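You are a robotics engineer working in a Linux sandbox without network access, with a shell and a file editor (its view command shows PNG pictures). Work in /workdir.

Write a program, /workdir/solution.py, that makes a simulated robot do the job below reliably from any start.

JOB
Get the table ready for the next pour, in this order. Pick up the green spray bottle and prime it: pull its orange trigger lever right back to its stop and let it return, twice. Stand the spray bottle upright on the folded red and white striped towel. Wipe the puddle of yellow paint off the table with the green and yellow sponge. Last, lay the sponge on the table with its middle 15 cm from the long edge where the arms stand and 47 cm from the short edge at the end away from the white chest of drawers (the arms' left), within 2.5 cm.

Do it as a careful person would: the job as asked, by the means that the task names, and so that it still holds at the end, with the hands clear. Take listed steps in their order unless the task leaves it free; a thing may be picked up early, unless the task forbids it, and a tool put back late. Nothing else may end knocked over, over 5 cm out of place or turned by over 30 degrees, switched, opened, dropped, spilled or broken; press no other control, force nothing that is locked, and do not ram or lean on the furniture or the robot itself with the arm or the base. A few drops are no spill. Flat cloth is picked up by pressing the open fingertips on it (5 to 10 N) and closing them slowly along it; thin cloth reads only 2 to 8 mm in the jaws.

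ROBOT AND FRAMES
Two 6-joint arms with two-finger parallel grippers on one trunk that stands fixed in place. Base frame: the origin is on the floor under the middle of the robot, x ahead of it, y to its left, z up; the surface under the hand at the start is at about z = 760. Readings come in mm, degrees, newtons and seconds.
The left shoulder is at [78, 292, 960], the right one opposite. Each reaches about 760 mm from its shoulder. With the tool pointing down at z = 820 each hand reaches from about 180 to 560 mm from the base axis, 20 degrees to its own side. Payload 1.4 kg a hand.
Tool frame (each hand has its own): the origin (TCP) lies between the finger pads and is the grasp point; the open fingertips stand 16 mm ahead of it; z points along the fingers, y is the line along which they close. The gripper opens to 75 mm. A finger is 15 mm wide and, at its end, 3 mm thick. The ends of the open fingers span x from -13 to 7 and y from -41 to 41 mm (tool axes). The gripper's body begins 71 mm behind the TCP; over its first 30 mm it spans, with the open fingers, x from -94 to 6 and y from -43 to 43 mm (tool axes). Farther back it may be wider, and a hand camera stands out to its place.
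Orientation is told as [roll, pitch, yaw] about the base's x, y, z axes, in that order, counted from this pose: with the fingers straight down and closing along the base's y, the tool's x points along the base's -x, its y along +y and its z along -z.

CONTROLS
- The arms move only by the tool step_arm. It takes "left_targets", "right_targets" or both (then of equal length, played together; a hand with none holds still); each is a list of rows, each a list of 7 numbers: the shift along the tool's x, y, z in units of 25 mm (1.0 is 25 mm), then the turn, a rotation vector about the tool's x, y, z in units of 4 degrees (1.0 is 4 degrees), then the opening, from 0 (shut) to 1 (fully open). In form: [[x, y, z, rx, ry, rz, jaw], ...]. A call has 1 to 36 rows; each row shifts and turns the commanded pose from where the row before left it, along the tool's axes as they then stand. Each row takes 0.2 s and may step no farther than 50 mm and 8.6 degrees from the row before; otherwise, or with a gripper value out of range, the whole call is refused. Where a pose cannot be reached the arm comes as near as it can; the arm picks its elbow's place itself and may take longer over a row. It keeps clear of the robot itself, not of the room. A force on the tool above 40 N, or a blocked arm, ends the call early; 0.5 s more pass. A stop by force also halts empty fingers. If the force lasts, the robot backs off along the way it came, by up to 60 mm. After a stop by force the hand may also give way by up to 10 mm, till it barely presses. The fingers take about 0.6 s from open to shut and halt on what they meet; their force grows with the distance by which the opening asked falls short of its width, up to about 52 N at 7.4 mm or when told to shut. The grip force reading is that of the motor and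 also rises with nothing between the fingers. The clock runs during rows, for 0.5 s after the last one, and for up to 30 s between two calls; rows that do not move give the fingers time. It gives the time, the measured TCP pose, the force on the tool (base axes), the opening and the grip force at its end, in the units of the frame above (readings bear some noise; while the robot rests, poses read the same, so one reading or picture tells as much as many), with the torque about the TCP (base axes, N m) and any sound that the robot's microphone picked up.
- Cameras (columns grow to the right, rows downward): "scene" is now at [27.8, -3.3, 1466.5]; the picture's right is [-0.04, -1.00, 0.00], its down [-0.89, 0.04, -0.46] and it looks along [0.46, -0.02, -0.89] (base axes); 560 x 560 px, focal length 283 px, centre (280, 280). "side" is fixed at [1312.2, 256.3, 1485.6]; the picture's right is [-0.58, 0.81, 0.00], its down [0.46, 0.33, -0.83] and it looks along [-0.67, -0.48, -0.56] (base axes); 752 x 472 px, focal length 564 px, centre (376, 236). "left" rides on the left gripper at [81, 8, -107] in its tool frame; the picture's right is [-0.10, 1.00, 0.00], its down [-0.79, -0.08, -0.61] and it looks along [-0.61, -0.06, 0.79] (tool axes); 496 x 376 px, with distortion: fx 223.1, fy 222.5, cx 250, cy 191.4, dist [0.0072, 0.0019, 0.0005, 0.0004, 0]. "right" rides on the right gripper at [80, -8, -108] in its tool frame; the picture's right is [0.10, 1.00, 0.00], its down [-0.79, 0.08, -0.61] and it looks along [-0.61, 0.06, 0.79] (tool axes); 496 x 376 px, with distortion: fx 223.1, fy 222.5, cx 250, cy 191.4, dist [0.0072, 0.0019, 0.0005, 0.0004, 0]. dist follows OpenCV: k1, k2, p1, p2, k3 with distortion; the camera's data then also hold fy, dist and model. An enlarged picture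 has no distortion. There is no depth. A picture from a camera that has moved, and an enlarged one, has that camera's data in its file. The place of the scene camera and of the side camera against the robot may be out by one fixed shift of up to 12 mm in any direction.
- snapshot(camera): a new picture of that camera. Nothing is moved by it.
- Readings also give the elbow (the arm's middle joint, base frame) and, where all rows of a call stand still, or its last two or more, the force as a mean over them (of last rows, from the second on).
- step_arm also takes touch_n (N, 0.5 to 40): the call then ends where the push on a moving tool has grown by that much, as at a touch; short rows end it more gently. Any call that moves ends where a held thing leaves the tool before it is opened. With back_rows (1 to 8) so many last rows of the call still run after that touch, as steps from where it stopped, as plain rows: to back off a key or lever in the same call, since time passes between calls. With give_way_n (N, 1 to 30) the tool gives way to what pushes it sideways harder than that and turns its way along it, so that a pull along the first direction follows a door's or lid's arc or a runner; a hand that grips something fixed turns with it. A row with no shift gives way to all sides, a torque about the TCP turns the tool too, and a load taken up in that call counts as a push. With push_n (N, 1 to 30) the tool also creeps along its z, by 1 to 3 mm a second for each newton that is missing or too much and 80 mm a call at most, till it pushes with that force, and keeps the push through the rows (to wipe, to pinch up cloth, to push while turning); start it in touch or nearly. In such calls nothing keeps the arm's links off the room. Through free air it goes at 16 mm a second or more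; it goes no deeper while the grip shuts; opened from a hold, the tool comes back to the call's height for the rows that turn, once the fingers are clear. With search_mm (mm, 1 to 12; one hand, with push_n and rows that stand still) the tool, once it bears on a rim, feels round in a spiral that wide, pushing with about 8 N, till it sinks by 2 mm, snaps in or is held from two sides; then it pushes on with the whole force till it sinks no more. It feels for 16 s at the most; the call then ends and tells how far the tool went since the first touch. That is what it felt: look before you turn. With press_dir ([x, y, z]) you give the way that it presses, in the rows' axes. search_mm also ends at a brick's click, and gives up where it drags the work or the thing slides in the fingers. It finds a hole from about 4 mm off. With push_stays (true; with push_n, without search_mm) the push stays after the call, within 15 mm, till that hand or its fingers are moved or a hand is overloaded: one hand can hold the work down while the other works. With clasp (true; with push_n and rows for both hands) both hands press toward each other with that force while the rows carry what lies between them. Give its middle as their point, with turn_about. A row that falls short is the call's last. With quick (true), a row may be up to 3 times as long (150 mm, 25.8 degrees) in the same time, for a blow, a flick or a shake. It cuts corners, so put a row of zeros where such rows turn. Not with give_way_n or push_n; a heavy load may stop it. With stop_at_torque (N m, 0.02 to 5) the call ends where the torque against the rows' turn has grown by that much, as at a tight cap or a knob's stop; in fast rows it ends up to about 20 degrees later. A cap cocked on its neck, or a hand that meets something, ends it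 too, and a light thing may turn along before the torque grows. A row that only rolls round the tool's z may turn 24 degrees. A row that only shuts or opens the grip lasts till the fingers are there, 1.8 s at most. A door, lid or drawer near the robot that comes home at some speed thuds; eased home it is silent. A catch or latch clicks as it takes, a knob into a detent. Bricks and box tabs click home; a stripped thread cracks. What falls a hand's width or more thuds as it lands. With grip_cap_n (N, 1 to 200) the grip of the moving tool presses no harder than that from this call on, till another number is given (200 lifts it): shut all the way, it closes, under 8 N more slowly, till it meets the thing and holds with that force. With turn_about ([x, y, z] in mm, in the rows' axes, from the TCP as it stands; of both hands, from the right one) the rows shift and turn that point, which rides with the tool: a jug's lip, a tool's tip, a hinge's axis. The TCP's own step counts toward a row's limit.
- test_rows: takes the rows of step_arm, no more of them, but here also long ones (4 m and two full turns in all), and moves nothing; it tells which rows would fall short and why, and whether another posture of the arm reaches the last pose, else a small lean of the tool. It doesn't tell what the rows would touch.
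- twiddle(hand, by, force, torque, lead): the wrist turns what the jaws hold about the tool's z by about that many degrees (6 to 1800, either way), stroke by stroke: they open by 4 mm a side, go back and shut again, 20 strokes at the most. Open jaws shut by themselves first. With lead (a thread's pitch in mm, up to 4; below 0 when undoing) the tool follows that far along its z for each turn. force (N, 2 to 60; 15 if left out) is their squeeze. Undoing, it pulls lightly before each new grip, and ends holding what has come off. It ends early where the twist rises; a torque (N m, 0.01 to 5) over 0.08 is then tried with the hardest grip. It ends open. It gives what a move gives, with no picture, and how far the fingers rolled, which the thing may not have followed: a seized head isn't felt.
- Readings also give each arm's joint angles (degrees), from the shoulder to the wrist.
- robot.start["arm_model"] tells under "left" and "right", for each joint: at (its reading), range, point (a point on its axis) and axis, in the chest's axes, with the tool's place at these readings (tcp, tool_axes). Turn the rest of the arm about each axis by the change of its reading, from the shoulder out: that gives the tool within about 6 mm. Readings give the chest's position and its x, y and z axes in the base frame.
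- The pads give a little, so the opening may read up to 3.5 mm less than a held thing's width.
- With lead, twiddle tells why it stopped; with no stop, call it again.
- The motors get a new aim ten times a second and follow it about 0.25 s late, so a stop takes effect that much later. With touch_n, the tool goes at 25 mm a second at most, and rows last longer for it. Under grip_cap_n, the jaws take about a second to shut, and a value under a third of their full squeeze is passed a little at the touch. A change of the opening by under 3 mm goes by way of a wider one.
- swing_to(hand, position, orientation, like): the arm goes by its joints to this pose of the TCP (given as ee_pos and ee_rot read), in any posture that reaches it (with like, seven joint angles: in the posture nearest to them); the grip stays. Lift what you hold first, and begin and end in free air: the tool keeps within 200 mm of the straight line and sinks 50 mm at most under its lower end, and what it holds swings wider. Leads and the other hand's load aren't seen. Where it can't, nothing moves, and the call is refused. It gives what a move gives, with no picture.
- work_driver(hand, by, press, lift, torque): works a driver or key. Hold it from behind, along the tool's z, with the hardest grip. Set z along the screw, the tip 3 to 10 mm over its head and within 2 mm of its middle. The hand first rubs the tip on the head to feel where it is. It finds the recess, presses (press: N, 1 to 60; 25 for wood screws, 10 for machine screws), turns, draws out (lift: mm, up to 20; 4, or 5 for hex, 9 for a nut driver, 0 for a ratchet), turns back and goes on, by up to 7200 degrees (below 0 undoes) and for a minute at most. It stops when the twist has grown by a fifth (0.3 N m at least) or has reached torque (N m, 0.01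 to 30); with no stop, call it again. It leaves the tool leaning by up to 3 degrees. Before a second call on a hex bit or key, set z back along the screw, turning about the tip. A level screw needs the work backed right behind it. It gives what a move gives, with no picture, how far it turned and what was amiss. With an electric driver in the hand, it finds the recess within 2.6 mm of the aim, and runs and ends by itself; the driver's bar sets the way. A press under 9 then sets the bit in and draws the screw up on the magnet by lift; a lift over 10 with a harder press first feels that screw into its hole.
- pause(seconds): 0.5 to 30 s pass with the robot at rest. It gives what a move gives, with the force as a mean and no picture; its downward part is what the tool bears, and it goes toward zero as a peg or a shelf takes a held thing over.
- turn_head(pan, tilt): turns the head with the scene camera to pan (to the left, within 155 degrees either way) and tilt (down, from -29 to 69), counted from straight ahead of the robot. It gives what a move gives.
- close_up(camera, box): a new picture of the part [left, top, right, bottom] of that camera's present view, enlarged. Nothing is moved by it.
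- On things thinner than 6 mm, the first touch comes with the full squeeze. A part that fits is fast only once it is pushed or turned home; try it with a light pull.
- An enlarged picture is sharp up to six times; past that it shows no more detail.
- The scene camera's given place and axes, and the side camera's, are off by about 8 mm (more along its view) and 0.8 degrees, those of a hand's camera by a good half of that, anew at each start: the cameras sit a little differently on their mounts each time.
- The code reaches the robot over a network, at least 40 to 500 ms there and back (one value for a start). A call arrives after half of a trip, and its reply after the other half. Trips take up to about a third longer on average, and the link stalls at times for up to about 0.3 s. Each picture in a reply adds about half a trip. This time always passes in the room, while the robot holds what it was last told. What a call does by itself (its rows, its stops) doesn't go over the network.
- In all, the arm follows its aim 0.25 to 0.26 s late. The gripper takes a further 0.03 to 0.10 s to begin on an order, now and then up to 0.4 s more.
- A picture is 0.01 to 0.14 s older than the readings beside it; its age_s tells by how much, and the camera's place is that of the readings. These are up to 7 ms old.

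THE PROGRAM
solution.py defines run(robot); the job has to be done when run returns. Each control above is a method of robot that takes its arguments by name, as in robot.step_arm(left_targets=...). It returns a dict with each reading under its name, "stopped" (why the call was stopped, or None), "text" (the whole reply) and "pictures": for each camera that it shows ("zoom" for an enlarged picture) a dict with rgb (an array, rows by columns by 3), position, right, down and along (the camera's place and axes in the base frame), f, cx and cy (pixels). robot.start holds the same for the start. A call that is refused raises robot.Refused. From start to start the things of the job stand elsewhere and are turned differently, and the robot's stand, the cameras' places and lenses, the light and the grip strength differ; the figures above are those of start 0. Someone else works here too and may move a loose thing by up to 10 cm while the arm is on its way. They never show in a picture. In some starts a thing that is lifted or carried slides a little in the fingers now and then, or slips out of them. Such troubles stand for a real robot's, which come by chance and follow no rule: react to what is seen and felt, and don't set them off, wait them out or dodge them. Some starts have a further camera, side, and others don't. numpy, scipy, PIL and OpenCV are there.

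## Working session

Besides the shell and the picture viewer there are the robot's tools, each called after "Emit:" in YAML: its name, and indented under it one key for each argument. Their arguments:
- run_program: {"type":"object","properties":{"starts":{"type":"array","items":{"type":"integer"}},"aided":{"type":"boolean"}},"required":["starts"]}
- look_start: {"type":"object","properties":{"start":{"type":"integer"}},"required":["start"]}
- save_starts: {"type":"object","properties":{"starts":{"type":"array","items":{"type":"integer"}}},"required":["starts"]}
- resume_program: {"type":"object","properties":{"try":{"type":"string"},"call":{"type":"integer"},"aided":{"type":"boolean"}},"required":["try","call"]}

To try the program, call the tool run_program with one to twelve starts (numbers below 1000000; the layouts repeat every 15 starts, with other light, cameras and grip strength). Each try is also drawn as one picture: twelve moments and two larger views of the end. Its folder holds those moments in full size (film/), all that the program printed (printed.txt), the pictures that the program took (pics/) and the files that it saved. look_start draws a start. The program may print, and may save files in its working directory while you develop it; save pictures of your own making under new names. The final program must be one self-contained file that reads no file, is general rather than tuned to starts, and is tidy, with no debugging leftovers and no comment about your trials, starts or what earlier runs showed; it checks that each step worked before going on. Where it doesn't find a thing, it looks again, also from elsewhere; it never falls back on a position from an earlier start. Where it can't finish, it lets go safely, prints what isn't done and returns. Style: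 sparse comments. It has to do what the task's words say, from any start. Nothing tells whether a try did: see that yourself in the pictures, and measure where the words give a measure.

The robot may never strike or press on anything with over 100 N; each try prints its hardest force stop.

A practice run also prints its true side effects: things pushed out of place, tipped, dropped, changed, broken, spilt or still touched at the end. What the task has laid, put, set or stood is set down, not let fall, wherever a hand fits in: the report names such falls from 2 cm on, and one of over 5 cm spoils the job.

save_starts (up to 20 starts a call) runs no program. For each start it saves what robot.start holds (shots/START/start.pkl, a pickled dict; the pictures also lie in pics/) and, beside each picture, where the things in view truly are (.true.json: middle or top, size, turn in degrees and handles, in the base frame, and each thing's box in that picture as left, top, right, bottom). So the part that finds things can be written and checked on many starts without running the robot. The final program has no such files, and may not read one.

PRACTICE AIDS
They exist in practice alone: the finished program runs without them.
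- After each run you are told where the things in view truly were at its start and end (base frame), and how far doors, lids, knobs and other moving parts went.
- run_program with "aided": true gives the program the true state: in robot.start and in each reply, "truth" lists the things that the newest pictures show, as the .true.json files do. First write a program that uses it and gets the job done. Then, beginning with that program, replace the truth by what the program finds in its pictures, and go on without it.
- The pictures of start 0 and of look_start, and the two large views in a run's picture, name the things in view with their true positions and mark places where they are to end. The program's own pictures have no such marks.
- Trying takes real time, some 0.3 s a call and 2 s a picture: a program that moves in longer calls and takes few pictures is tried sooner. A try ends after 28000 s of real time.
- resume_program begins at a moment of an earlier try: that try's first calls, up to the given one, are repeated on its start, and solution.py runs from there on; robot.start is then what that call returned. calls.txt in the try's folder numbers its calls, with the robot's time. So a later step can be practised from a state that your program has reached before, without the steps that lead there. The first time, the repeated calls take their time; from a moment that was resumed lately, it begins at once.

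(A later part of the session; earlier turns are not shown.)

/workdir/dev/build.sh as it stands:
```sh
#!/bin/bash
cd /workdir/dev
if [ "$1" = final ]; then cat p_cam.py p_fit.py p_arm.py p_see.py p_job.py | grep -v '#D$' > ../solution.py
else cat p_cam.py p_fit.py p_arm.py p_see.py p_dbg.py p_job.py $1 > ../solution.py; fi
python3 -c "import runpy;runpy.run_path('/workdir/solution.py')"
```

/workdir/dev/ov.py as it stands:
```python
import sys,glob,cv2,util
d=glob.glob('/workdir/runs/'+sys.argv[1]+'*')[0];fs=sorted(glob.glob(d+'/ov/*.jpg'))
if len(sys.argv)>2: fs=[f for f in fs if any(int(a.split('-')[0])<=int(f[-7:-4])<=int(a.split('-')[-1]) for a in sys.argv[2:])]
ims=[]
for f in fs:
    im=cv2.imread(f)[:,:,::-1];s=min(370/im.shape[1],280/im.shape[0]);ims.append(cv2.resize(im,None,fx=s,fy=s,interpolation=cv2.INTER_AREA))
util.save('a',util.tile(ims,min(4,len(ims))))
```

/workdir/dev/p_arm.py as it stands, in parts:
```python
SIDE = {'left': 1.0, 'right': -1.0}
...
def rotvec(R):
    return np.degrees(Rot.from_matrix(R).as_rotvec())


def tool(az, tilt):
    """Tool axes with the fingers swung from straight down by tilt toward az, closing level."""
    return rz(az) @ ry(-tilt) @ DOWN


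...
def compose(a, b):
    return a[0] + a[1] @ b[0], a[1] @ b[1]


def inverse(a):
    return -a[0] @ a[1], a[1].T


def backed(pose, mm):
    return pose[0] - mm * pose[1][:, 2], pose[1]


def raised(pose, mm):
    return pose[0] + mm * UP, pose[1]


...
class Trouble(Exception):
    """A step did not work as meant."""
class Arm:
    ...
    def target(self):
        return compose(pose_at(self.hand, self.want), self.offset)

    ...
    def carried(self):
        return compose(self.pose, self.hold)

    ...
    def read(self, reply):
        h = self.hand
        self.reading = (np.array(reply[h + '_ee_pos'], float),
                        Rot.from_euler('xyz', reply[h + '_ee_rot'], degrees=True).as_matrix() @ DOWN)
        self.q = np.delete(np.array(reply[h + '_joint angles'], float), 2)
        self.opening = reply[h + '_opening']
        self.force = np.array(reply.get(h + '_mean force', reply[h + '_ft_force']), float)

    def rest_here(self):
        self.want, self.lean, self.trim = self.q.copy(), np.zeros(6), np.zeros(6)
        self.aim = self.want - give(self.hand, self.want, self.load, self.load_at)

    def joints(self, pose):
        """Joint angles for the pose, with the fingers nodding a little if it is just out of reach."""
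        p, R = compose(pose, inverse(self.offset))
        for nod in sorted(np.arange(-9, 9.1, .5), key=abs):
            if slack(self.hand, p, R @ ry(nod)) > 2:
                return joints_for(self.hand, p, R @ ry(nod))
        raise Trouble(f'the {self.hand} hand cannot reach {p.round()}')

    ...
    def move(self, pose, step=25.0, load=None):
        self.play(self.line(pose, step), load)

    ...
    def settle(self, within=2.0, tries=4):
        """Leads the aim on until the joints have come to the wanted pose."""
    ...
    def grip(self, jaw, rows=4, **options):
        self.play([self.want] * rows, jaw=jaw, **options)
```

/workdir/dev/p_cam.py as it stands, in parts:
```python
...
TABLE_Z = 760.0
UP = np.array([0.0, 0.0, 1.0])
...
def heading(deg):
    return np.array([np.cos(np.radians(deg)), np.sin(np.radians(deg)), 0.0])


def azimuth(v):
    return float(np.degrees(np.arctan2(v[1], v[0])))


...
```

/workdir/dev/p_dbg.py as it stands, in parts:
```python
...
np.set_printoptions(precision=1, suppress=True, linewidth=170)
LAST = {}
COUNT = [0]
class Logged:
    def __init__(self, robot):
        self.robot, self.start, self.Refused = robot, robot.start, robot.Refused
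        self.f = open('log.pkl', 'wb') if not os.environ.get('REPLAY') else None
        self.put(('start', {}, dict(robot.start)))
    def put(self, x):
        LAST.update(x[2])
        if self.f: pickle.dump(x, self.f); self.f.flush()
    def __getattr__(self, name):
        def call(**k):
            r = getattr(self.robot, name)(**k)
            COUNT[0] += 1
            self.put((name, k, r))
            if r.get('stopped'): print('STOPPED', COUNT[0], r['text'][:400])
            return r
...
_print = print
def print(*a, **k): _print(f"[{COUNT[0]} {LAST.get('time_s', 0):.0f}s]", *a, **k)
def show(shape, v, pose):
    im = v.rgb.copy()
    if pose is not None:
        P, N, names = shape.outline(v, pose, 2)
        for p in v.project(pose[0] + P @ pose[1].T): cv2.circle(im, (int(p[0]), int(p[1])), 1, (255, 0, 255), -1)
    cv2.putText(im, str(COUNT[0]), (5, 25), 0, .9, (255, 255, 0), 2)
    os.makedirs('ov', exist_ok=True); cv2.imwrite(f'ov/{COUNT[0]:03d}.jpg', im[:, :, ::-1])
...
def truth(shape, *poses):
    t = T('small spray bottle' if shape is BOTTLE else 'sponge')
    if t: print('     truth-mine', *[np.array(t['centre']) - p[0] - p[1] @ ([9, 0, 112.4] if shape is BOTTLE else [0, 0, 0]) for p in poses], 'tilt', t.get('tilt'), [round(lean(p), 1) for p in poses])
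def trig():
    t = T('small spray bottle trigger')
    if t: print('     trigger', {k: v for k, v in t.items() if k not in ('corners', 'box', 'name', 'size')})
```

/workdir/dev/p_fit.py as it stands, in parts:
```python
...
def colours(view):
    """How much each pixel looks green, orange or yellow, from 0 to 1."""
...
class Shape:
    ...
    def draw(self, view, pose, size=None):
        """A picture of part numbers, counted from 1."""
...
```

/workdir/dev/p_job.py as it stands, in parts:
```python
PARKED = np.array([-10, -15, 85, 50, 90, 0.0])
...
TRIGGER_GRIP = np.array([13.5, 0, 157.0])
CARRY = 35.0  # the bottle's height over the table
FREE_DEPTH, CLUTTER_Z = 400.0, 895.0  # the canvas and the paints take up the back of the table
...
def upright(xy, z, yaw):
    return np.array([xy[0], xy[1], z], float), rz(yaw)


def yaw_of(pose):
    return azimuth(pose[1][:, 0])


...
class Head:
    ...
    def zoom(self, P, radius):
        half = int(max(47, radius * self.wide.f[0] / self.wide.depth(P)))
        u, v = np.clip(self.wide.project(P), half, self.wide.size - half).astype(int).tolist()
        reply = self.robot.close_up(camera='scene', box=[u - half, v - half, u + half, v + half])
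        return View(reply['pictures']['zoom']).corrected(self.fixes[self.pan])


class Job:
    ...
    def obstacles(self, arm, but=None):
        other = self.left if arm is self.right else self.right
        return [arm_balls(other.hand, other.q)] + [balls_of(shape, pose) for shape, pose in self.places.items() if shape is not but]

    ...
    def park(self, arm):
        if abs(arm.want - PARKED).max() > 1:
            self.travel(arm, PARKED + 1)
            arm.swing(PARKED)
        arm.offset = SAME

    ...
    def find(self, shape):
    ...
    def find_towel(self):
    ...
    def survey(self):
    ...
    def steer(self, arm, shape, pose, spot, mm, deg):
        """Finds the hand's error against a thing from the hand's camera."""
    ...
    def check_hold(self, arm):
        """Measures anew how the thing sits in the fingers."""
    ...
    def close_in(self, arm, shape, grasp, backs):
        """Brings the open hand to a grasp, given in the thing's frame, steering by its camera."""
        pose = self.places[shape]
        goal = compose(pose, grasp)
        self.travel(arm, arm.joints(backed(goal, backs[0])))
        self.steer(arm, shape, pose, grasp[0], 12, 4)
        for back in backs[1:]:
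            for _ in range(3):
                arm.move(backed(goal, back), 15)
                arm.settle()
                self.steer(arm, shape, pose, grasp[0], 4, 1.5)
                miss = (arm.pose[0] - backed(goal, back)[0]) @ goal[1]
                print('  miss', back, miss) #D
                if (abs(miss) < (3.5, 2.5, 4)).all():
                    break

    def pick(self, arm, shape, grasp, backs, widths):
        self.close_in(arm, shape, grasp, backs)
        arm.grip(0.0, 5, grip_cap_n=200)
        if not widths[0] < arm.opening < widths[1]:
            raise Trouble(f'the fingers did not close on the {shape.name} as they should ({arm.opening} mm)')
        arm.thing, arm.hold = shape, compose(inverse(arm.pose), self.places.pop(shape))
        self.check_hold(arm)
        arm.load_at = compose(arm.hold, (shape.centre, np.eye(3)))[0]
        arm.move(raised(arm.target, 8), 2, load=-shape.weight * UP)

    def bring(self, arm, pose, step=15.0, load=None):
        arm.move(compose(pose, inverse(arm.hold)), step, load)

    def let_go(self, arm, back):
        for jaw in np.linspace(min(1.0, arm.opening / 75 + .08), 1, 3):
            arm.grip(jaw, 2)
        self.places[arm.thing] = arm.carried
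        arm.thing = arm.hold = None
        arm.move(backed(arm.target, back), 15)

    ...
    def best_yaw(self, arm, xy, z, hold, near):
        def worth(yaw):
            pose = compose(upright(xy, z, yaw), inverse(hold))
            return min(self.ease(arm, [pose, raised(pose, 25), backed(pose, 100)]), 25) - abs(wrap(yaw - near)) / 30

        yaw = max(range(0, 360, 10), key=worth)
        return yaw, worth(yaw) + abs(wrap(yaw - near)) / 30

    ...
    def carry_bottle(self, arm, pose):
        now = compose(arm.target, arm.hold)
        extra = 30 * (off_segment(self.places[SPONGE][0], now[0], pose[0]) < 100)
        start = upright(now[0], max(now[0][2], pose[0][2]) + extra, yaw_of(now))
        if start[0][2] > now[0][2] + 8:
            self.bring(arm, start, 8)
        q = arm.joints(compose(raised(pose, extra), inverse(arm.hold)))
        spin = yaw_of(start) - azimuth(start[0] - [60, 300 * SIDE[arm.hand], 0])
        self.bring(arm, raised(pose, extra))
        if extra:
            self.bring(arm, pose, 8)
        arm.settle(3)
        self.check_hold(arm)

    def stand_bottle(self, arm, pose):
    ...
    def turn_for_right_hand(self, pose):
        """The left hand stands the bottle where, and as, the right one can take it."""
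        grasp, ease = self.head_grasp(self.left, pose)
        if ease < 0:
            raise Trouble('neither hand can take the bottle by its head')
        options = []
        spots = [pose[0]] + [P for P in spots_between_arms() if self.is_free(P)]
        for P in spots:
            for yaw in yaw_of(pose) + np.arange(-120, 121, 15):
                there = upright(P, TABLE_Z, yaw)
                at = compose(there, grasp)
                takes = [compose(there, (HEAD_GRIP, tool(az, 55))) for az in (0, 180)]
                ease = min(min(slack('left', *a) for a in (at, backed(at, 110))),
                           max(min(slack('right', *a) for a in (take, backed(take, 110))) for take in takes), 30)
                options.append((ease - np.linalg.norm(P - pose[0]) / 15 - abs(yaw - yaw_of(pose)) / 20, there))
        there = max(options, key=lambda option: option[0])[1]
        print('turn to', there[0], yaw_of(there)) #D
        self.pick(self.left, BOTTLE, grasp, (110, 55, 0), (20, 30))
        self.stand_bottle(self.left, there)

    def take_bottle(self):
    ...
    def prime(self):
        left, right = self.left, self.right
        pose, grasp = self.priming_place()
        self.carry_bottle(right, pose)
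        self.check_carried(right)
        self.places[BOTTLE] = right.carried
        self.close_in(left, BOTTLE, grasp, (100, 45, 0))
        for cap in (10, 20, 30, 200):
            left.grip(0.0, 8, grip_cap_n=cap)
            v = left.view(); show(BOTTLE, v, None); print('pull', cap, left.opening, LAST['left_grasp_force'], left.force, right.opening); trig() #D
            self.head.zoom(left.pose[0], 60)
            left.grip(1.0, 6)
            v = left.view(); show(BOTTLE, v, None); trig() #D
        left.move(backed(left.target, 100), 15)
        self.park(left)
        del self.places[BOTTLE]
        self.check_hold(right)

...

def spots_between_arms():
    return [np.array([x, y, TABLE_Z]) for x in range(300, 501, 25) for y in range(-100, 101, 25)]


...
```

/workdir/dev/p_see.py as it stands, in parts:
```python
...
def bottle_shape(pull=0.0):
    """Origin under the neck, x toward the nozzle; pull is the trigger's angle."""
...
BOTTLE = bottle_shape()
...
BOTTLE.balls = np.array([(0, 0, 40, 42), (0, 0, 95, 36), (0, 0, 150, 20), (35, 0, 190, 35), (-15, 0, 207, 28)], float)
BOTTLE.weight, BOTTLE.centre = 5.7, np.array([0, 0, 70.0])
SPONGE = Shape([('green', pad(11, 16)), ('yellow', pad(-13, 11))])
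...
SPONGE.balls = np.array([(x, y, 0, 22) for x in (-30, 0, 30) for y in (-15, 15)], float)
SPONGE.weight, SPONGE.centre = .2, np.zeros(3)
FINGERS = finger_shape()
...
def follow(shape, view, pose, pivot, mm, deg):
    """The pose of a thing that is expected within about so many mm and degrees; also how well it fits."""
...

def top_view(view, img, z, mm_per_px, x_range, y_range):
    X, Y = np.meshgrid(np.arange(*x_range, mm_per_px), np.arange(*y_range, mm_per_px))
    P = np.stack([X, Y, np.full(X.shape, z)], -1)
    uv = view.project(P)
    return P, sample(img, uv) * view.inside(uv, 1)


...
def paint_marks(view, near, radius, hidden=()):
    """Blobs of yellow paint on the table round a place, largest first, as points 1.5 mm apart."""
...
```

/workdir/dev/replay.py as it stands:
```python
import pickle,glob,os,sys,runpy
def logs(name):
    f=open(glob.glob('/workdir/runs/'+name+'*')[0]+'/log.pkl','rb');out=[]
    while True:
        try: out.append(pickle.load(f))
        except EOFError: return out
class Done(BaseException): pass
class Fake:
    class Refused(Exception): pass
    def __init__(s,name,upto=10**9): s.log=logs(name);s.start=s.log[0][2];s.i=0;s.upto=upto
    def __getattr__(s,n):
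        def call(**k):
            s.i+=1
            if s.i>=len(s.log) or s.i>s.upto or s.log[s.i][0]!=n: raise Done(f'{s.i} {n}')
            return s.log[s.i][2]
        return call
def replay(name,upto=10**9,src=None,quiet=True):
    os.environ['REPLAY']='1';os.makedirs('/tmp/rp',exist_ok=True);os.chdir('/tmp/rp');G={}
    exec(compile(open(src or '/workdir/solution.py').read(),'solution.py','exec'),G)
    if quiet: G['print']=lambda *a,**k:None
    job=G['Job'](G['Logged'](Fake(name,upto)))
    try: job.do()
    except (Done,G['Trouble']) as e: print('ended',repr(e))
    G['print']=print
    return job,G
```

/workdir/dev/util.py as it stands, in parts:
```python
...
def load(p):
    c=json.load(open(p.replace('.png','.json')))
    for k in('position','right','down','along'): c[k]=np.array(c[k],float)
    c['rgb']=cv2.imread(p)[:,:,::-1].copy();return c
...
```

Emit:
run_program:
  starts: [5]
  aided: true

```text
start 5: the program crashed; ended at 110 s after 73 calls; force stops 0; side effects: sponge was laid on the spill, not wiped over it; picture: runs/007_start5/film.png
truly, at the start (base frame, mm): small spray bottle middle [431.0, 46.0, 872.0], turned 52.0 degrees; small spray bottle trigger middle [412.0, 22.0, 940.0], turned to -0.0 degrees (shut 0.0, open 20.0); folded tea towel middle [433.0, -177.0, 768.0], turned -138.0 degrees; sponge middle [473.0, 173.0, 776.0]; table front edge top [405.0, -300.0, 760.0], turned -90.0 degrees
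truly, at the end (base frame, mm): small spray bottle middle [453.0, -39.0, 872.0], turned 80.0 degrees; small spray bottle trigger middle [448.0, -70.0, 940.0], turned to -0.0 degrees (shut 0.0, open 20.0); folded tea towel middle [433.0, -177.0, 768.0], turned -138.0 degrees; sponge middle [473.0, 173.0, 776.0]; table front edge top [405.0, -300.0, 760.0], turned -90.0 degrees; teal paint bottle middle [774.0, -208.0, 870.0], turned -91.0 degrees; gold paint bottle middle [773.0, -253.0, 870.0], turned -91.0 degrees; cream paint bottle middle [774.0, -297.0, 870.0], turned -91.0 degrees; teal paint bottle cap middle [831.0, -209.0, 870.0], turned -91.0 degrees; green paint bottle middle [773.0, -341.0, 870.0], turned -91.0 degrees; stand cup middle [738.0, 123.0, 786.0], turned -80.0 degrees; gold paint bottle cap middle [830.0, -254.0, 870.0], turned -91.0 degrees; teal paint bottle nozzle middle [849.0, -210.0, 870.0], turned to 0.0 degrees (shut 0.0, open 180.0)
truly, parts that move: small spray bottle trigger turns from 0 (shut) to 20 (open) degrees: -0 at the start, -0 to 20 on the way, -0 at the end; teal paint bottle nozzle turns from 0 (shut) to 180 (open) degrees: 0 at the start, 0 to 0 on the way, 0 at the end
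01, -0.03], 'pivot': [472.0, -9.0, 997.0], 'now': -0.0, 'shut_open': [0.0, 20.0]}
[63 91s] pull 200 51.3 54.7 [-0.4 -0.3  0.1] 23.8
[63 91s]      trigger {'centre': [472.0, -8.0, 973.0], 'handles': [[471.0, -12.0, 966.0]], 'moves': 'turns', 'axis': [1.0, -0.02, -0.03], 'pivot': [472.0, -11.0, 996.0], 'now': 20.0, 'shut_open': [0.0, 20.0]}
[66 93s]      trigger {'centre': [471.0, -14.0, 974.0], 'handles': [[471.0, -21.0, 969.0]], 'moves': 'turns', 'axis': [1.0, -0.01, -0.02], 'pivot': [472.0, -10.0, 997.0], 'now': -0.0, 'shut_open': [0.0, 20.0]}
[67 96s]   travel left 4 28 32
[72 106s]   hold right 23.8 [  1.3  -2.1 206.3] [-0.3 -0.1 -0.6] 0.94
[73 110s] STOPPED 73 time_s: 110.0
left_ee_pos: [403.2, 359.5, 1191.1]
left_ee_rot: [-0.4, -58.9, 10.4]
left_ft_force: [-0.1, 0.4, -1.2]
left_wrist_torque: [-0.01, -0.02, 0.01]
left_opening: 75.0
left_grasp_force: 0.1
left_joint angles: [-9.8, -14.6, 0.0, 85.3, 50.3, 90.0, 0.3]
left_elbow: [14.0, 289.7, 1219.3]
right_ee_pos: [454.1, -90.6, 1034.2]
right_ee_rot: [-11.1, -61.4, 83.2]
right_ft_force: [-5.4, -0.7, -1.6]
r
Traceback (most recent call last):
  File "solution.py", line 1154, in run
    Job(robot).do()
    ~~~~~~~~~~~~~^^
  File "solution.py", line 1144, in do
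    self.put_on_towel()
    ~~~~~~~~~~~~~~~~~^^
  File "solution.py", line 1135, in put_on_towel
    self.stand_bottle(arm, upright(self.towel, self.towel[2], yaw))
    ~~~~~~~~~~~~~~~~~^^^^^^^^^^^^^^^^^^^^^^^^^^^^^^^^^^^^^^^^^^^^^^
  File "solution.py", line 1052, in stand_bottle
    self.carry_bottle(arm, raised(pose, 18))
    ~~~~~~~~~~~~~~~~~^^^^^^^^^^^^^^^^^^^^^^^
  File "solution.py", line 1045, in carry_bottle
    self.bring(arm, raised(pose, extra))
    ~~~~~~~~~~^^^^^^^^^^^^^^^^^^^^^^^^^^
  File "solution.py", line 1000, in bring
    arm.move(compose(pose, inverse(arm.hold)), step, load)
    ~~~~~~~~^^^^^^^^^^^^^^^^^^^^^^^^^^^^^^^^^^^^^^^^^^^^^^
  File "solution.py", line 493, in move
    self.play(self.line(pose, step), load)
    ~~~~~~~~~^^^^^^^^^^^^^^^^^^^^^^^^^^^^^
  File "solution.py", line 484, in play
    raise Trouble(f"the {self.hand} arm was stopped: {reply['stopped']}")
<run_path>.Trouble: the right arm was stopped: stopped in row 14 (right hand): the held thing left the tool; the commanded pose is now the measured one
```

```bash
cd /workdir/dev; sed -n '/hold right/,$p' ../runs/007_start5/printed.txt | grep settle; python3 ov.py 007_start5 28-200
```

```text
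[32 50s]    settle right 5.6 0.8
[33 51s]    settle right 4.0 0.7
[34 52s]    settle right 3.6 0.4
[35 53s]    settle right 1.9 0.3
[42 66s]    settle left 2.3 0.4
[43 67s]    settle left 1.5 0.2
[45 69s]    settle left 1.9 0.4
```

View /workdir/view/a.png

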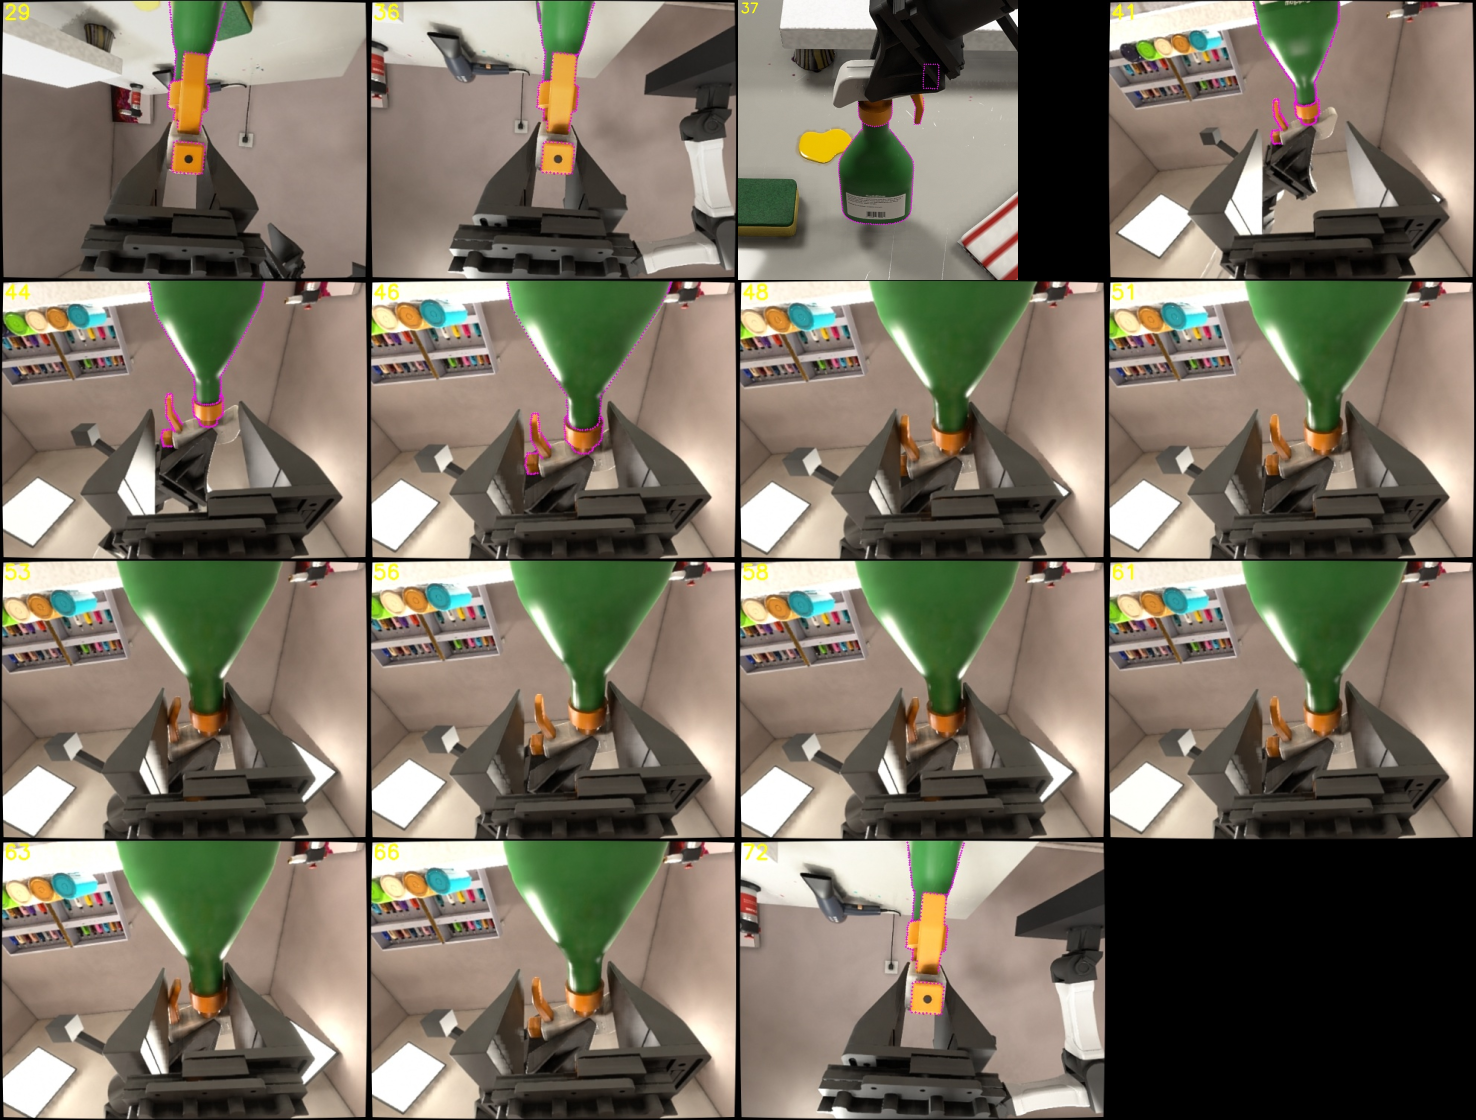

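```bash
cd /workdir/dev; sed -n '/hold right/,/STOPPED/p' ../runs/007_start5/printed.txt | grep -v settle | sed "s/'handles.*'now'/now/" | cut -c1-170; python3 - <<'EOF'
import replay
L=replay.logs('007_start5');print(L[73][2]['text']);print(L[73][2].keys())
EOF
```

```text
[29 40s]   hold right 23.9 [  2.8   0.  206. ] [ 0.3  0.3 -0.4] 0.85
[30 43s] prime at [475.  25. 795.] -90.00000000000001 19.428774938889234
[36 53s]   hold right 23.8 [  2.3   1.1 206.3] [-0.  -0.4  0.3] 0.94
[37 53s]   carried [474.9  24.1 792.8] [-12.5   3.1   1.7] [ 0.6  2.  -1. ] 0.85
[37 53s]      truth-mine [-7.5  2.8  0.7] [ 1.3  0.7 -0.8] tilt 2 [np.float64(0.2), np.float64(1.8)]
[37 53s]   travel left 4 30 32
[41 63s]   steer left bottle [-1.8 -3.9  5.7] [-2.6 -0.1  1.2] 0.87
[44 67s]   steer left bottle [0.2 2.2 1.3] [ 0.  -0.4  0.2] 0.85
[44 67s]   miss 45 [ 1.7 -1.3  0.9]
[46 69s]   steer left bottle [1.2 1.2 0.1] [ 0.3 -0.3 -0.5] 0.82
[46 69s]   miss 0 [-1.3 -2.4 -1.6]
[48 72s] pull 10 61.2 6.7 [-2.4  1.9  1.3] 23.8
[48 72s]      trigger {'centre': [471.0, -12.0, 974.0], now: 3.0, 'shut_open': [0.0, 20.0]}
[51 75s]      trigger {'centre': [471.0, -13.0, 975.0], now: -0.0, 'shut_open': [0.0, 20.0]}
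[53 79s] pull 20 52.4 16.9 [-1.3  0.8  0.7] 23.8
[53 79s]      trigger {'centre': [472.0, -8.0, 973.0], now: 20.0, 'shut_open': [0.0, 20.0]}
[56 82s]      trigger {'centre': [471.0, -12.0, 974.0], now: -0.0, 'shut_open': [0.0, 20.0]}
[58 86s] pull 30 51.7 26.7 [-1.6  1.2  1.1] 23.8
[58 86s]      trigger {'centre': [472.0, -7.0, 974.0], now: 20.0, 'shut_open': [0.0, 20.0]}
[61 88s]      trigger {'centre': [471.0, -13.0, 974.0], now: -0.0, 'shut_open': [0.0, 20.0]}
[63 91s] pull 200 51.3 54.7 [-0.4 -0.3  0.1] 23.8
[63 91s]      trigger {'centre': [472.0, -8.0, 973.0], now: 20.0, 'shut_open': [0.0, 20.0]}
[66 93s]      trigger {'centre': [471.0, -14.0, 974.0], now: -0.0, 'shut_open': [0.0, 20.0]}
[67 96s]   travel left 4 28 32
[72 106s]   hold right 23.8 [  1.3  -2.1 206.3] [-0.3 -0.1 -0.6] 0.94
[73 110s] STOPPED 73 time_s: 110.0
time_s: 110.0
left_ee_pos: [403.2, 359.5, 1191.1]
left_ee_rot: [-0.4, -58.9, 10.4]
left_ft_force: [-0.1, 0.4, -1.2]
left_wrist_torque: [-0.01, -0.02, 0.01]
left_opening: 75.0
left_grasp_force: 0.1
left_joint angles: [-9.8, -14.6, 0.0, 85.3, 50.3, 90.0, 0.3]
left_elbow: [14.0, 289.7, 1219.3]
right_ee_pos: [454.1, -90.6, 1034.2]
right_ee_rot: [-11.1, -61.4, 83.2]
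right_ft_force: [-5.4, -0.7, -1.6]
right_wrist_torque: [0.01, -0.05, -0.11]
right_opening: 0.1
right_grasp_force: 41.7
right_joint angles: [14.8, 7.5, 0.0, 100.8, 25.2, 43.1, -40.6]
right_elbow: [117.1, -283.9, 1223.1]
right joints allow a turn about the tool's z of: [160.0, -70.0]
chest position: [-0.1, -0.1, 960.1]
chest axes: [[1.0, -0.0001, 0.0], [0.0001, 1.0, 0.0001], [0.0, -0.0001, 1.0]]
head pan, tilt: [0.0, 62.0]
stopped in row 14 (right hand): the held thing left the tool; the commanded pose is now the measured one
dict_keys(['stopped', 'text', 'time_s', 'left_ee_pos', 'left_ee_rot', 'left_ft_force', 'left_wrist_torque', 'left_opening', 'left_grasp_force', 'left_joint angles', 'left_elbow', 'right_ee_pos', 'right_ee_rot', 'right_ft_force', 'right_wrist_torque', 'right_opening', 'right_grasp_force', 'right_joint angles', 'right_elbow', "right joints allow a turn about the tool's z of", 'chest position', 'chest axes', 'head pan, tilt', 'stopped in row 14 (right hand)', 'truth', 'pictures'])
```

View /workdir/runs/007_start5/film.png

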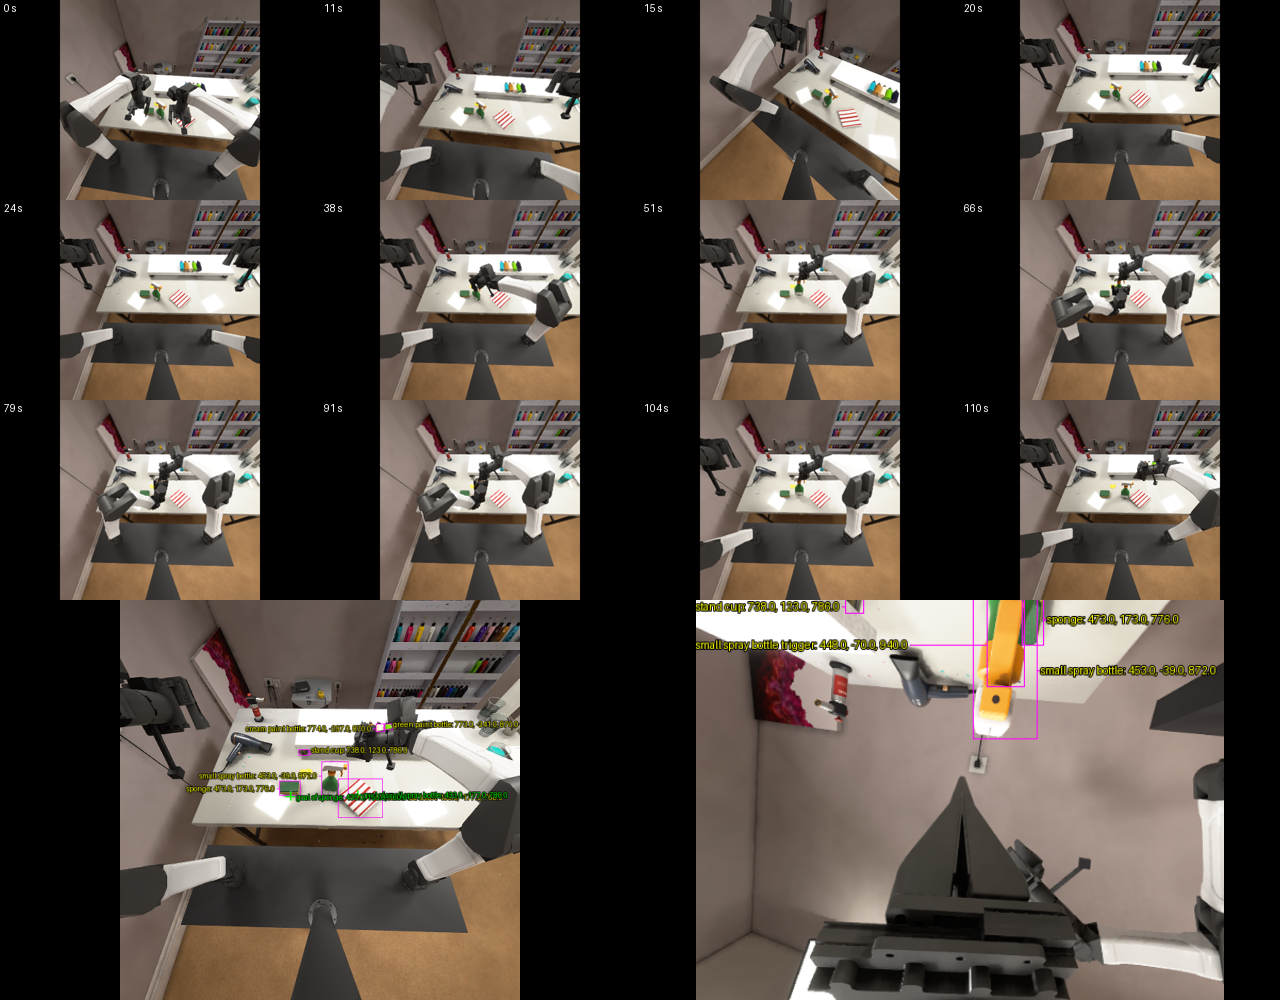

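```bash
cd /workdir/dev; python3 - <<'EOF'
s=open('p_job.py').read()
a=s.index("        for cap in (10, 20, 30, 200):");b=s.index("def spots_between_arms")
new='''        for _ in range(5):
            self.pulls += self.pull_trigger()
            if self.pulls == 2:
                break
            self.centre_on(left, BOTTLE, grasp, 0)
        left.move(backed(left.target, 100), 15)
        self.park(left)
        del self.places[BOTTLE]
        if self.pulls < 2:
            raise Trouble('the trigger did not go back to its stop')

    def trigger_angle(self):
        view, pose = self.left.view(), self.places[BOTTLE]
        seen, share = follow(BOTTLE, view, pose, self.left.pose[0], 5, 3)
        show(BOTTLE, view, seen) #D
        print('  trigger', trigger_angle(view, seen), self.left.opening, round(share, 2)); trig() #D
        return trigger_angle(view, seen)

    def pull_trigger(self):
        """One squeeze and release; true if the lever was seen at its stop and back at rest."""
        self.left.grip(0.0, 10, grip_cap_n=35)
        pulled = 34 < self.left.opening < 57 and self.trigger_angle() > 13
        self.left.grip(1.0, 6)
        return pulled and self.trigger_angle() < 7

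    def put_on_towel(self):
        arm = self.right
        self.check_hold(arm)
        yaw, ease = self.best_yaw(arm, self.towel, self.towel[2], arm.hold, yaw_of(arm.carried))
        self.stand_bottle(arm, upright(self.towel, self.towel[2], yaw))

    def bottle_step(self):
        self.find_towel()
        self.take_bottle()
        if self.pulls < 2:
            self.prime()
        self.put_on_towel()

    # The sponge

    def sponge_grasp(self, arm, pose):
        options = []
        flat = upright(pose[0], pose[0][2], yaw_of(pose))
        for az in (0, 180):
            for tilt in (20, 25, 15, 30, 10):
                at = compose(flat, (SPONGE_GRIP, tool(az, tilt)))
                ease = self.ease(arm, [at, backed(at, 90)], self.obstacles(arm, SPONGE))
                options.append((compose(inverse(pose), at), ease))
        return max(options, key=lambda option: min(option[1], 15))

    def take_sponge(self):
        grasp, ease = self.sponge_grasp(self.left, self.find(SPONGE))
        print('sponge grasp', rotvec(grasp[1]), ease) #D
        self.pick(self.left, SPONGE, grasp, (90, 42, 0), (25, 70))

    def recover(self):
        for arm in (self.left, self.right):
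            if arm.thing and arm.opening < 12:
                arm.thing = arm.hold = None
                arm.load = np.zeros(3)
                arm.rest_here()
            if arm.jaw < 1:
                arm.grip(1.0)
            if abs(arm.want - PARKED).max() > 1:
                arm.move(backed(arm.target, 70), 15)
            self.park(arm)

    def do(self):
        for arm in (self.left, self.right):
            self.park(arm)
        self.survey()
        for _ in range(4):
            try:
                self.bottle_step()
                break
            except Trouble as trouble:
                print('TROUBLE', trouble)
                self.recover()
        self.find(BOTTLE)
        self.take_sponge()
        experiment(self)


'''
s=s[:a]+new+s[b:]
old=s[s.index("        for back in backs[1:]:"):s.index("    def pick(")]
s=s.replace(old,'''        for back in backs[1:]:
            self.centre_on(arm, shape, grasp, back)

    def centre_on(self, arm, shape, grasp, back):
        pose = self.places[shape]
        goal = backed(compose(pose, grasp), back)
        for _ in range(3):
            arm.move(goal, 15)
            arm.settle()
            self.steer(arm, shape, pose, grasp[0], 4, 1.5)
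            miss = (arm.pose[0] - goal[0]) @ goal[1]
            print('  miss', back, miss) #D
            if (abs(miss) < (3.5, 2.5, 4)).all():
                break

''')
s=s.replace("CARRY = 35.0","SPONGE_GRIP = np.array([0, 0, 9.0])\nCARRY = 35.0")
s=s.replace("""        q = arm.joints(compose(raised(pose, extra), inverse(arm.hold)))
        spin = yaw_of(start) - azimuth(start[0] - [60, 300 * SIDE[arm.hand], 0])
""","")
open('p_job.py','w').write(s)
s=open('p_see.py').read()
s=s.replace("def top_view(",'''def trigger_angle(view, pose):
    orange = colours(view)['orange']

    def overlap(angle):
        lever = bottle_shape(angle).draw(view, pose) == len(BOTTLE.parts)
        return orange[lever].mean() if lever.any() else 0

    return max(range(-4, 27, 2), key=overlap)


def top_view(''')
open('p_see.py','w').write(s)
EOF
cat > x1.py <<'EOF'

def experiment(job):
    arm=job.left
    def st(tag):
        print(tag,'err',arm.pose[0]-arm.target[0],rotvec(arm.pose[1]@arm.target[1].T),'F',arm.force,'open',arm.opening,'carried',arm.carried[0])
    def look():
        v=job.head.zoom(c,130);show(SPONGE,v,None);truth(SPONGE,arm.carried)
        print('marks',[(len(m),m.mean(0)) for m in paint_marks(v,c,120,[(SPONGE,arm.carried)])[:4]])
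    marks=paint_marks(job.head.wide,np.array([500,0]),400,job.places.items());c=marks[0].mean(0)
    z=TABLE_Z+16
    job.bring(arm,raised(arm.carried,20));look()
    yaw,e=job.best_yaw(arm,c,z,arm.hold,yaw_of(arm.carried));print('yaw',yaw,e,yaw_of(arm.carried))
    d=heading(yaw);d=d*np.sign(d@arm.pose[1][:,2])
    for F in (3,6,10):
        a,b=upright(c+75*d,z,yaw),upright(c-85*d,z,yaw)
        job.bring(arm,raised(a,25));arm.settle(3);job.check_hold(arm);job.bring(arm,a,4);st('down');job.bring(arm,raised(a,-4),.8,load=F*UP);st('press');look()
        job.bring(arm,upright(c,z-4,yaw),10);st('mid');look();job.bring(arm,raised(b,-4),10);st('end')
        job.bring(arm,b,1,load=np.zeros(3));job.bring(arm,raised(b,25));job.bring(arm,raised(upright(c-130*d,z,yaw),25));look();job.check_hold(arm)
    job.bring(arm,upright(c-130*d,z,yaw),4);job.let_go(arm,90);job.park(arm);v=job.head.zoom(c,130);show(SPONGE,v,None)
EOF
./build.sh x1.py
```

```text
(no output)
```

Emit:
run_program:
  starts: [5]
  aided: true

```text
start 5: the program crashed; ended at 141 s after 88 calls; force stops 0; side effects: sponge is still touched; sponge was laid on the spill, not wiped over it; picture: runs/008_start5/film.png
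truly, at the start (base frame, mm): small spray bottle middle [431.0, 46.0, 872.0], turned 52.0 degrees; small spray bottle trigger middle [412.0, 22.0, 940.0], turned to -0.0 degrees (shut 0.0, open 20.0); folded tea towel middle [433.0, -177.0, 768.0], turned -138.0 degrees; sponge middle [473.0, 173.0, 776.0]; table front edge top [405.0, -300.0, 760.0], turned -90.0 degrees
truly, at the end (base frame, mm): small spray bottle middle [420.0, -181.0, 889.0], turned 59.0 degrees; small spray bottle trigger middle [404.0, -208.0, 957.0], turned to -0.0 degrees (shut 0.0, open 20.0); folded tea towel middle [433.0, -177.0, 768.0], turned -138.0 degrees; sponge middle [473.0, 172.0, 778.0]; table front edge top [405.0, -300.0, 760.0], turned -90.0 degrees; stand cup middle [738.0, 123.0, 786.0], turned -80.0 degrees; dryer switch middle [688.0, 478.0, 788.0], slid to -0.0 (shut 0.0, open 16.0); hair dryer middle [693.0, 438.0, 789.0], turned -103.0 degrees
truly, parts that move: small spray bottle trigger turns from 0 (shut) to 20 (open) degrees: -0 at the start, -0 to 20 on the way, -0 at the end; teal paint bottle nozzle turns from 0 (shut) to 180 (open) degrees: 0 at the start, 0 to 0 on the way, 0 at the end; gold paint bottle nozzle turns from 0 (shut) to 180 (open) degrees: -0 at the start, -0 to -0 on the way, -0 at the end; dryer switch slides from 0 (shut) to 16 (open) mm: -0 at the start, -0 to -0 on the way, -0 at the end
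  1.1 -0.7]
[55 80s]   trigger 20 52.1 0.58
[55 80s]      trigger {'centre': [472.0, -5.0, 978.0], 'handles': [[472.0, -10.0, 971.0]], 'moves': 'turns', 'axis': [1.0, 0.0, -0.02], 'pivot': [473.0, -9.0, 1001.0], 'now': 20.0, 'shut_open': [0.0, 20.0]}
[57 83s]   trigger 0 74.9 0.81
[57 83s]      trigger {'centre': [472.0, -11.0, 978.0], 'handles': [[472.0, -18.0, 973.0]], 'moves': 'turns', 'axis': [1.0, 0.01, -0.02], 'pivot': [472.0, -7.0, 1001.0], 'now': -0.0, 'shut_open': [0.0, 20.0]}
[58 86s]   travel left 4 28 32
[63 96s]   hold right 24.0 [  4.2  -1.2 205. ] [ 0.1 -0.4  0.1] 0.97
[64 102s]    settle right 3.9 0.5
[65 102s]    settle right 0.7 0.3
[66 102s]   hold right 24.0 [  3.4   0.1 209.1] [-0.   1.  -0.5] 0.93
[67 102s]   carried [ 422.  -172.1  791.5] [ 2.9  1.7 -0.1] [ 0.  -0.5  0.7] 0.83
[67 102s]      truth-mine [1.6 1.3 2. ] [-0.3 -0.3  2.1] tilt 1 [np.float64(1.0), np.float64(0.5)]
[68 104s]    settle right 2.0 0.3
[70 109s]   stood [-4.1  0.6 -3.7] 0.9 [ 0.9 -1.3  3.1]
[70 109s]      truth-mine [ 1.1 -1.9  3.3] tilt 1 [np.float64(0.9)]
[74 117s]   travel right 2 62 32
[78 122s] find bottle [ 432.6 -177.   761.1] -117 0 0.73
[80 122s] find sponge [472.2 171.5 775.7] 90 0 1.0
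[80 122s] sponge grasp [-177.3   -0.    31.3] 27.45868477001568
[80 122s]   travel left 2 58 32
[82 133s]   steer left sponge [ 3.2 -4.   0.3] [-0.8 -1.6 -0.4] 1.0
[83 135s]    settle left 1.2 0.2
[84 135s]   steer left sponge [ 0.2 -1.1 -0.6] [-0.5  0.2 -0.1] 1.0
[84 135s]   miss 42 [-0.1 -0.4 -2.1]
[85 138s]    settle left 2.5 0.3
[86 139s]    settle left 1.4 0.3
[87 139s]   steer left sponge [-0.3 -0.8 -0.2] [-0.4 -0.  -0.1] 1.0
[87 139s]   miss 0 [ 0.9 -0.9  0.4]
Traceback (most recent call last):
  File "solution.py", line 1224, in run
    Job(robot).do()
    ~~~~~~~~~~~~~^^
  File "solution.py", line 1214, in do
    self.take_sponge()
    ~~~~~~~~~~~~~~~~^^
  File "solution.py", line 1188, in take_sponge
    self.pick(self.left, SPONGE, grasp, (90, 42, 0), (25, 70))
    ~~~~~~~~~^^^^^^^^^^^^^^^^^^^^^^^^^^^^^^^^^^^^^^^^^^^^^^^^^
  File "solution.py", line 1009, in pick
    raise Trouble(f'the fingers did not close on the {shape.name} as they should ({arm.opening} mm)')
<run_path>.Trouble: the fingers did not close on the sponge as they should (14.5 mm)
```

```bash
cd /workdir/dev; sed -n '/prime at/,$p' ../runs/008_start5/printed.txt | grep -v 'settle\|steer' | sed "s/'centre.*'now'/now/; s/np.float64//g" | cut -c1-170
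```

```text
[29 41s] prime at [475.  25. 795.] -90.00000000000001 19.489104381257164
[33 49s]   hold right 24.0 [  2.5   1.  206.2] [-0.1 -0.4  0.3] 0.93
[34 49s]   carried [475.5  25.  796.5] [-11.5   3.3   0.9] [ 0.5  1.8 -0.7] 0.86
[34 49s]      truth-mine [-7.   3.3  1.1] [1.  1.  0.3] tilt 2 [(0.3), (1.7)]
[34 49s]   travel left 4 28 32
[40 61s]   miss 45 [-1.5 -0.8 -0.9]
[43 64s]   miss 0 [ 1.1 -2.4  0.5]
[45 68s]   trigger 20 51.7 0.59
[45 68s]      trigger {now: 20.0, 'shut_open': [0.0, 20.0]}
[47 71s]   trigger 0 74.9 0.82
[47 71s]      trigger {now: -0.0, 'shut_open': [0.0, 20.0]}
[53 76s]   miss 0 [ 2.5  1.1 -0.7]
[55 80s]   trigger 20 52.1 0.58
[55 80s]      trigger {now: 20.0, 'shut_open': [0.0, 20.0]}
[57 83s]   trigger 0 74.9 0.81
[57 83s]      trigger {now: -0.0, 'shut_open': [0.0, 20.0]}
[58 86s]   travel left 4 28 32
[63 96s]   hold right 24.0 [  4.2  -1.2 205. ] [ 0.1 -0.4  0.1] 0.97
[66 102s]   hold right 24.0 [  3.4   0.1 209.1] [-0.   1.  -0.5] 0.93
[67 102s]   carried [ 422.  -172.1  791.5] [ 2.9  1.7 -0.1] [ 0.  -0.5  0.7] 0.83
[67 102s]      truth-mine [1.6 1.3 2. ] [-0.3 -0.3  2.1] tilt 1 [(1.0), (0.5)]
[70 109s]   stood [-4.1  0.6 -3.7] 0.9 [ 0.9 -1.3  3.1]
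[70 109s]      truth-mine [ 1.1 -1.9  3.3] tilt 1 [(0.9)]
[74 117s]   travel right 2 62 32
[78 122s] find bottle [ 432.6 -177.   761.1] -117 0 0.73
[80 122s] find sponge [472.2 171.5 775.7] 90 0 1.0
[80 122s] sponge grasp [-177.3   -0.    31.3] 27.45868477001568
[80 122s]   travel left 2 58 32
[84 135s]   miss 42 [-0.1 -0.4 -2.1]
[87 139s]   miss 0 [ 0.9 -0.9  0.4]
Traceback (most recent call last):
  File "solution.py", line 1224, in run
    Job(robot).do()
    ~~~~~~~~~~~~~^^
  File "solution.py", line 1214, in do
    self.take_sponge()
    ~~~~~~~~~~~~~~~~^^
  File "solution.py", line 1188, in take_sponge
    self.pick(self.left, SPONGE, grasp, (90, 42, 0), (25, 70))
    ~~~~~~~~~^^^^^^^^^^^^^^^^^^^^^^^^^^^^^^^^^^^^^^^^^^^^^^^^^
  File "solution.py", line 1009, in pick
    raise Trouble(f'the fingers did not close on the {shape.name} as they should ({arm.opening} mm)')
<run_path>.Trouble: the fingers did not close on the sponge as they should (14.5 mm)
```

```bash
cd /workdir/dev; tail -4 ../runs/008_start5/calls.txt | cut -c1-150; python3 - <<'EOF'
s=open('p_dbg.py').read()
s=s.replace('''        self.robot, self.start, self.Refused = robot, robot.start, robot.Refused
''','''        self.robot, self.start, self.Refused = robot, robot.start, robot.Refused
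        self.past = []
        if RESUME and not os.environ.get('REPLAY'):
            f = open(f'/workdir/runs/{RESUME[0]}/log.pkl', 'rb')
            self.past = [pickle.load(f) for _ in range(RESUME[1] + 1)]
            self.start = self.past.pop(0)[2]
''').replace("dict(robot.start)","dict(self.start)").replace('''            r = getattr(self.robot, name)(**k)
''','''            if self.past:
                n, _, r = self.past.pop(0); assert n == name, (n, name, COUNT)
            else: r = getattr(self.robot, name)(**k)
''').replace("LAST = {}","LAST = {}\nRESUME = None").replace("def print(*a, **k): _print(","def print(*a, **k):\n    if not RESUME or COUNT[0] >= RESUME[1]: _print(")
open('p_dbg.py','w').write(s)
s=open('p_job.py').read()
s=s.replace("def pick(self, arm, shape, grasp, backs, widths):","def pick(self, arm, shape, grasp, backs):")
s=s.replace("""        arm.grip(0.0, 5, grip_cap_n=200)
        if not widths[0] < arm.opening < widths[1]:""","""        arm.grip(0.0, 8, grip_cap_n=shape.squeeze)
        if not shape.widths[0] < arm.opening < shape.widths[1]:""")
s=s.replace(", (20, 30))",")").replace(", (25, 70))",")")
open('p_job.py','w').write(s)
s=open('p_see.py').read()
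s=s.replace("BOTTLE.weight,","BOTTLE.squeeze, BOTTLE.widths = 200, (20, 30)\nBOTTLE.weight,").replace("SPONGE.weight,","SPONGE.squeeze, SPONGE.widths = 16, (15, 66)\nSPONGE.weight,")
open('p_see.py','w').write(s)
EOF
echo "RESUME=('008_start5',87)" > r.py; ./build.sh "x1.py r.py"
```

```text
85 137.5 s step_arm
86 138.6 s step_arm
87 138.7 s snapshot
88 141.4 s step_arm
```

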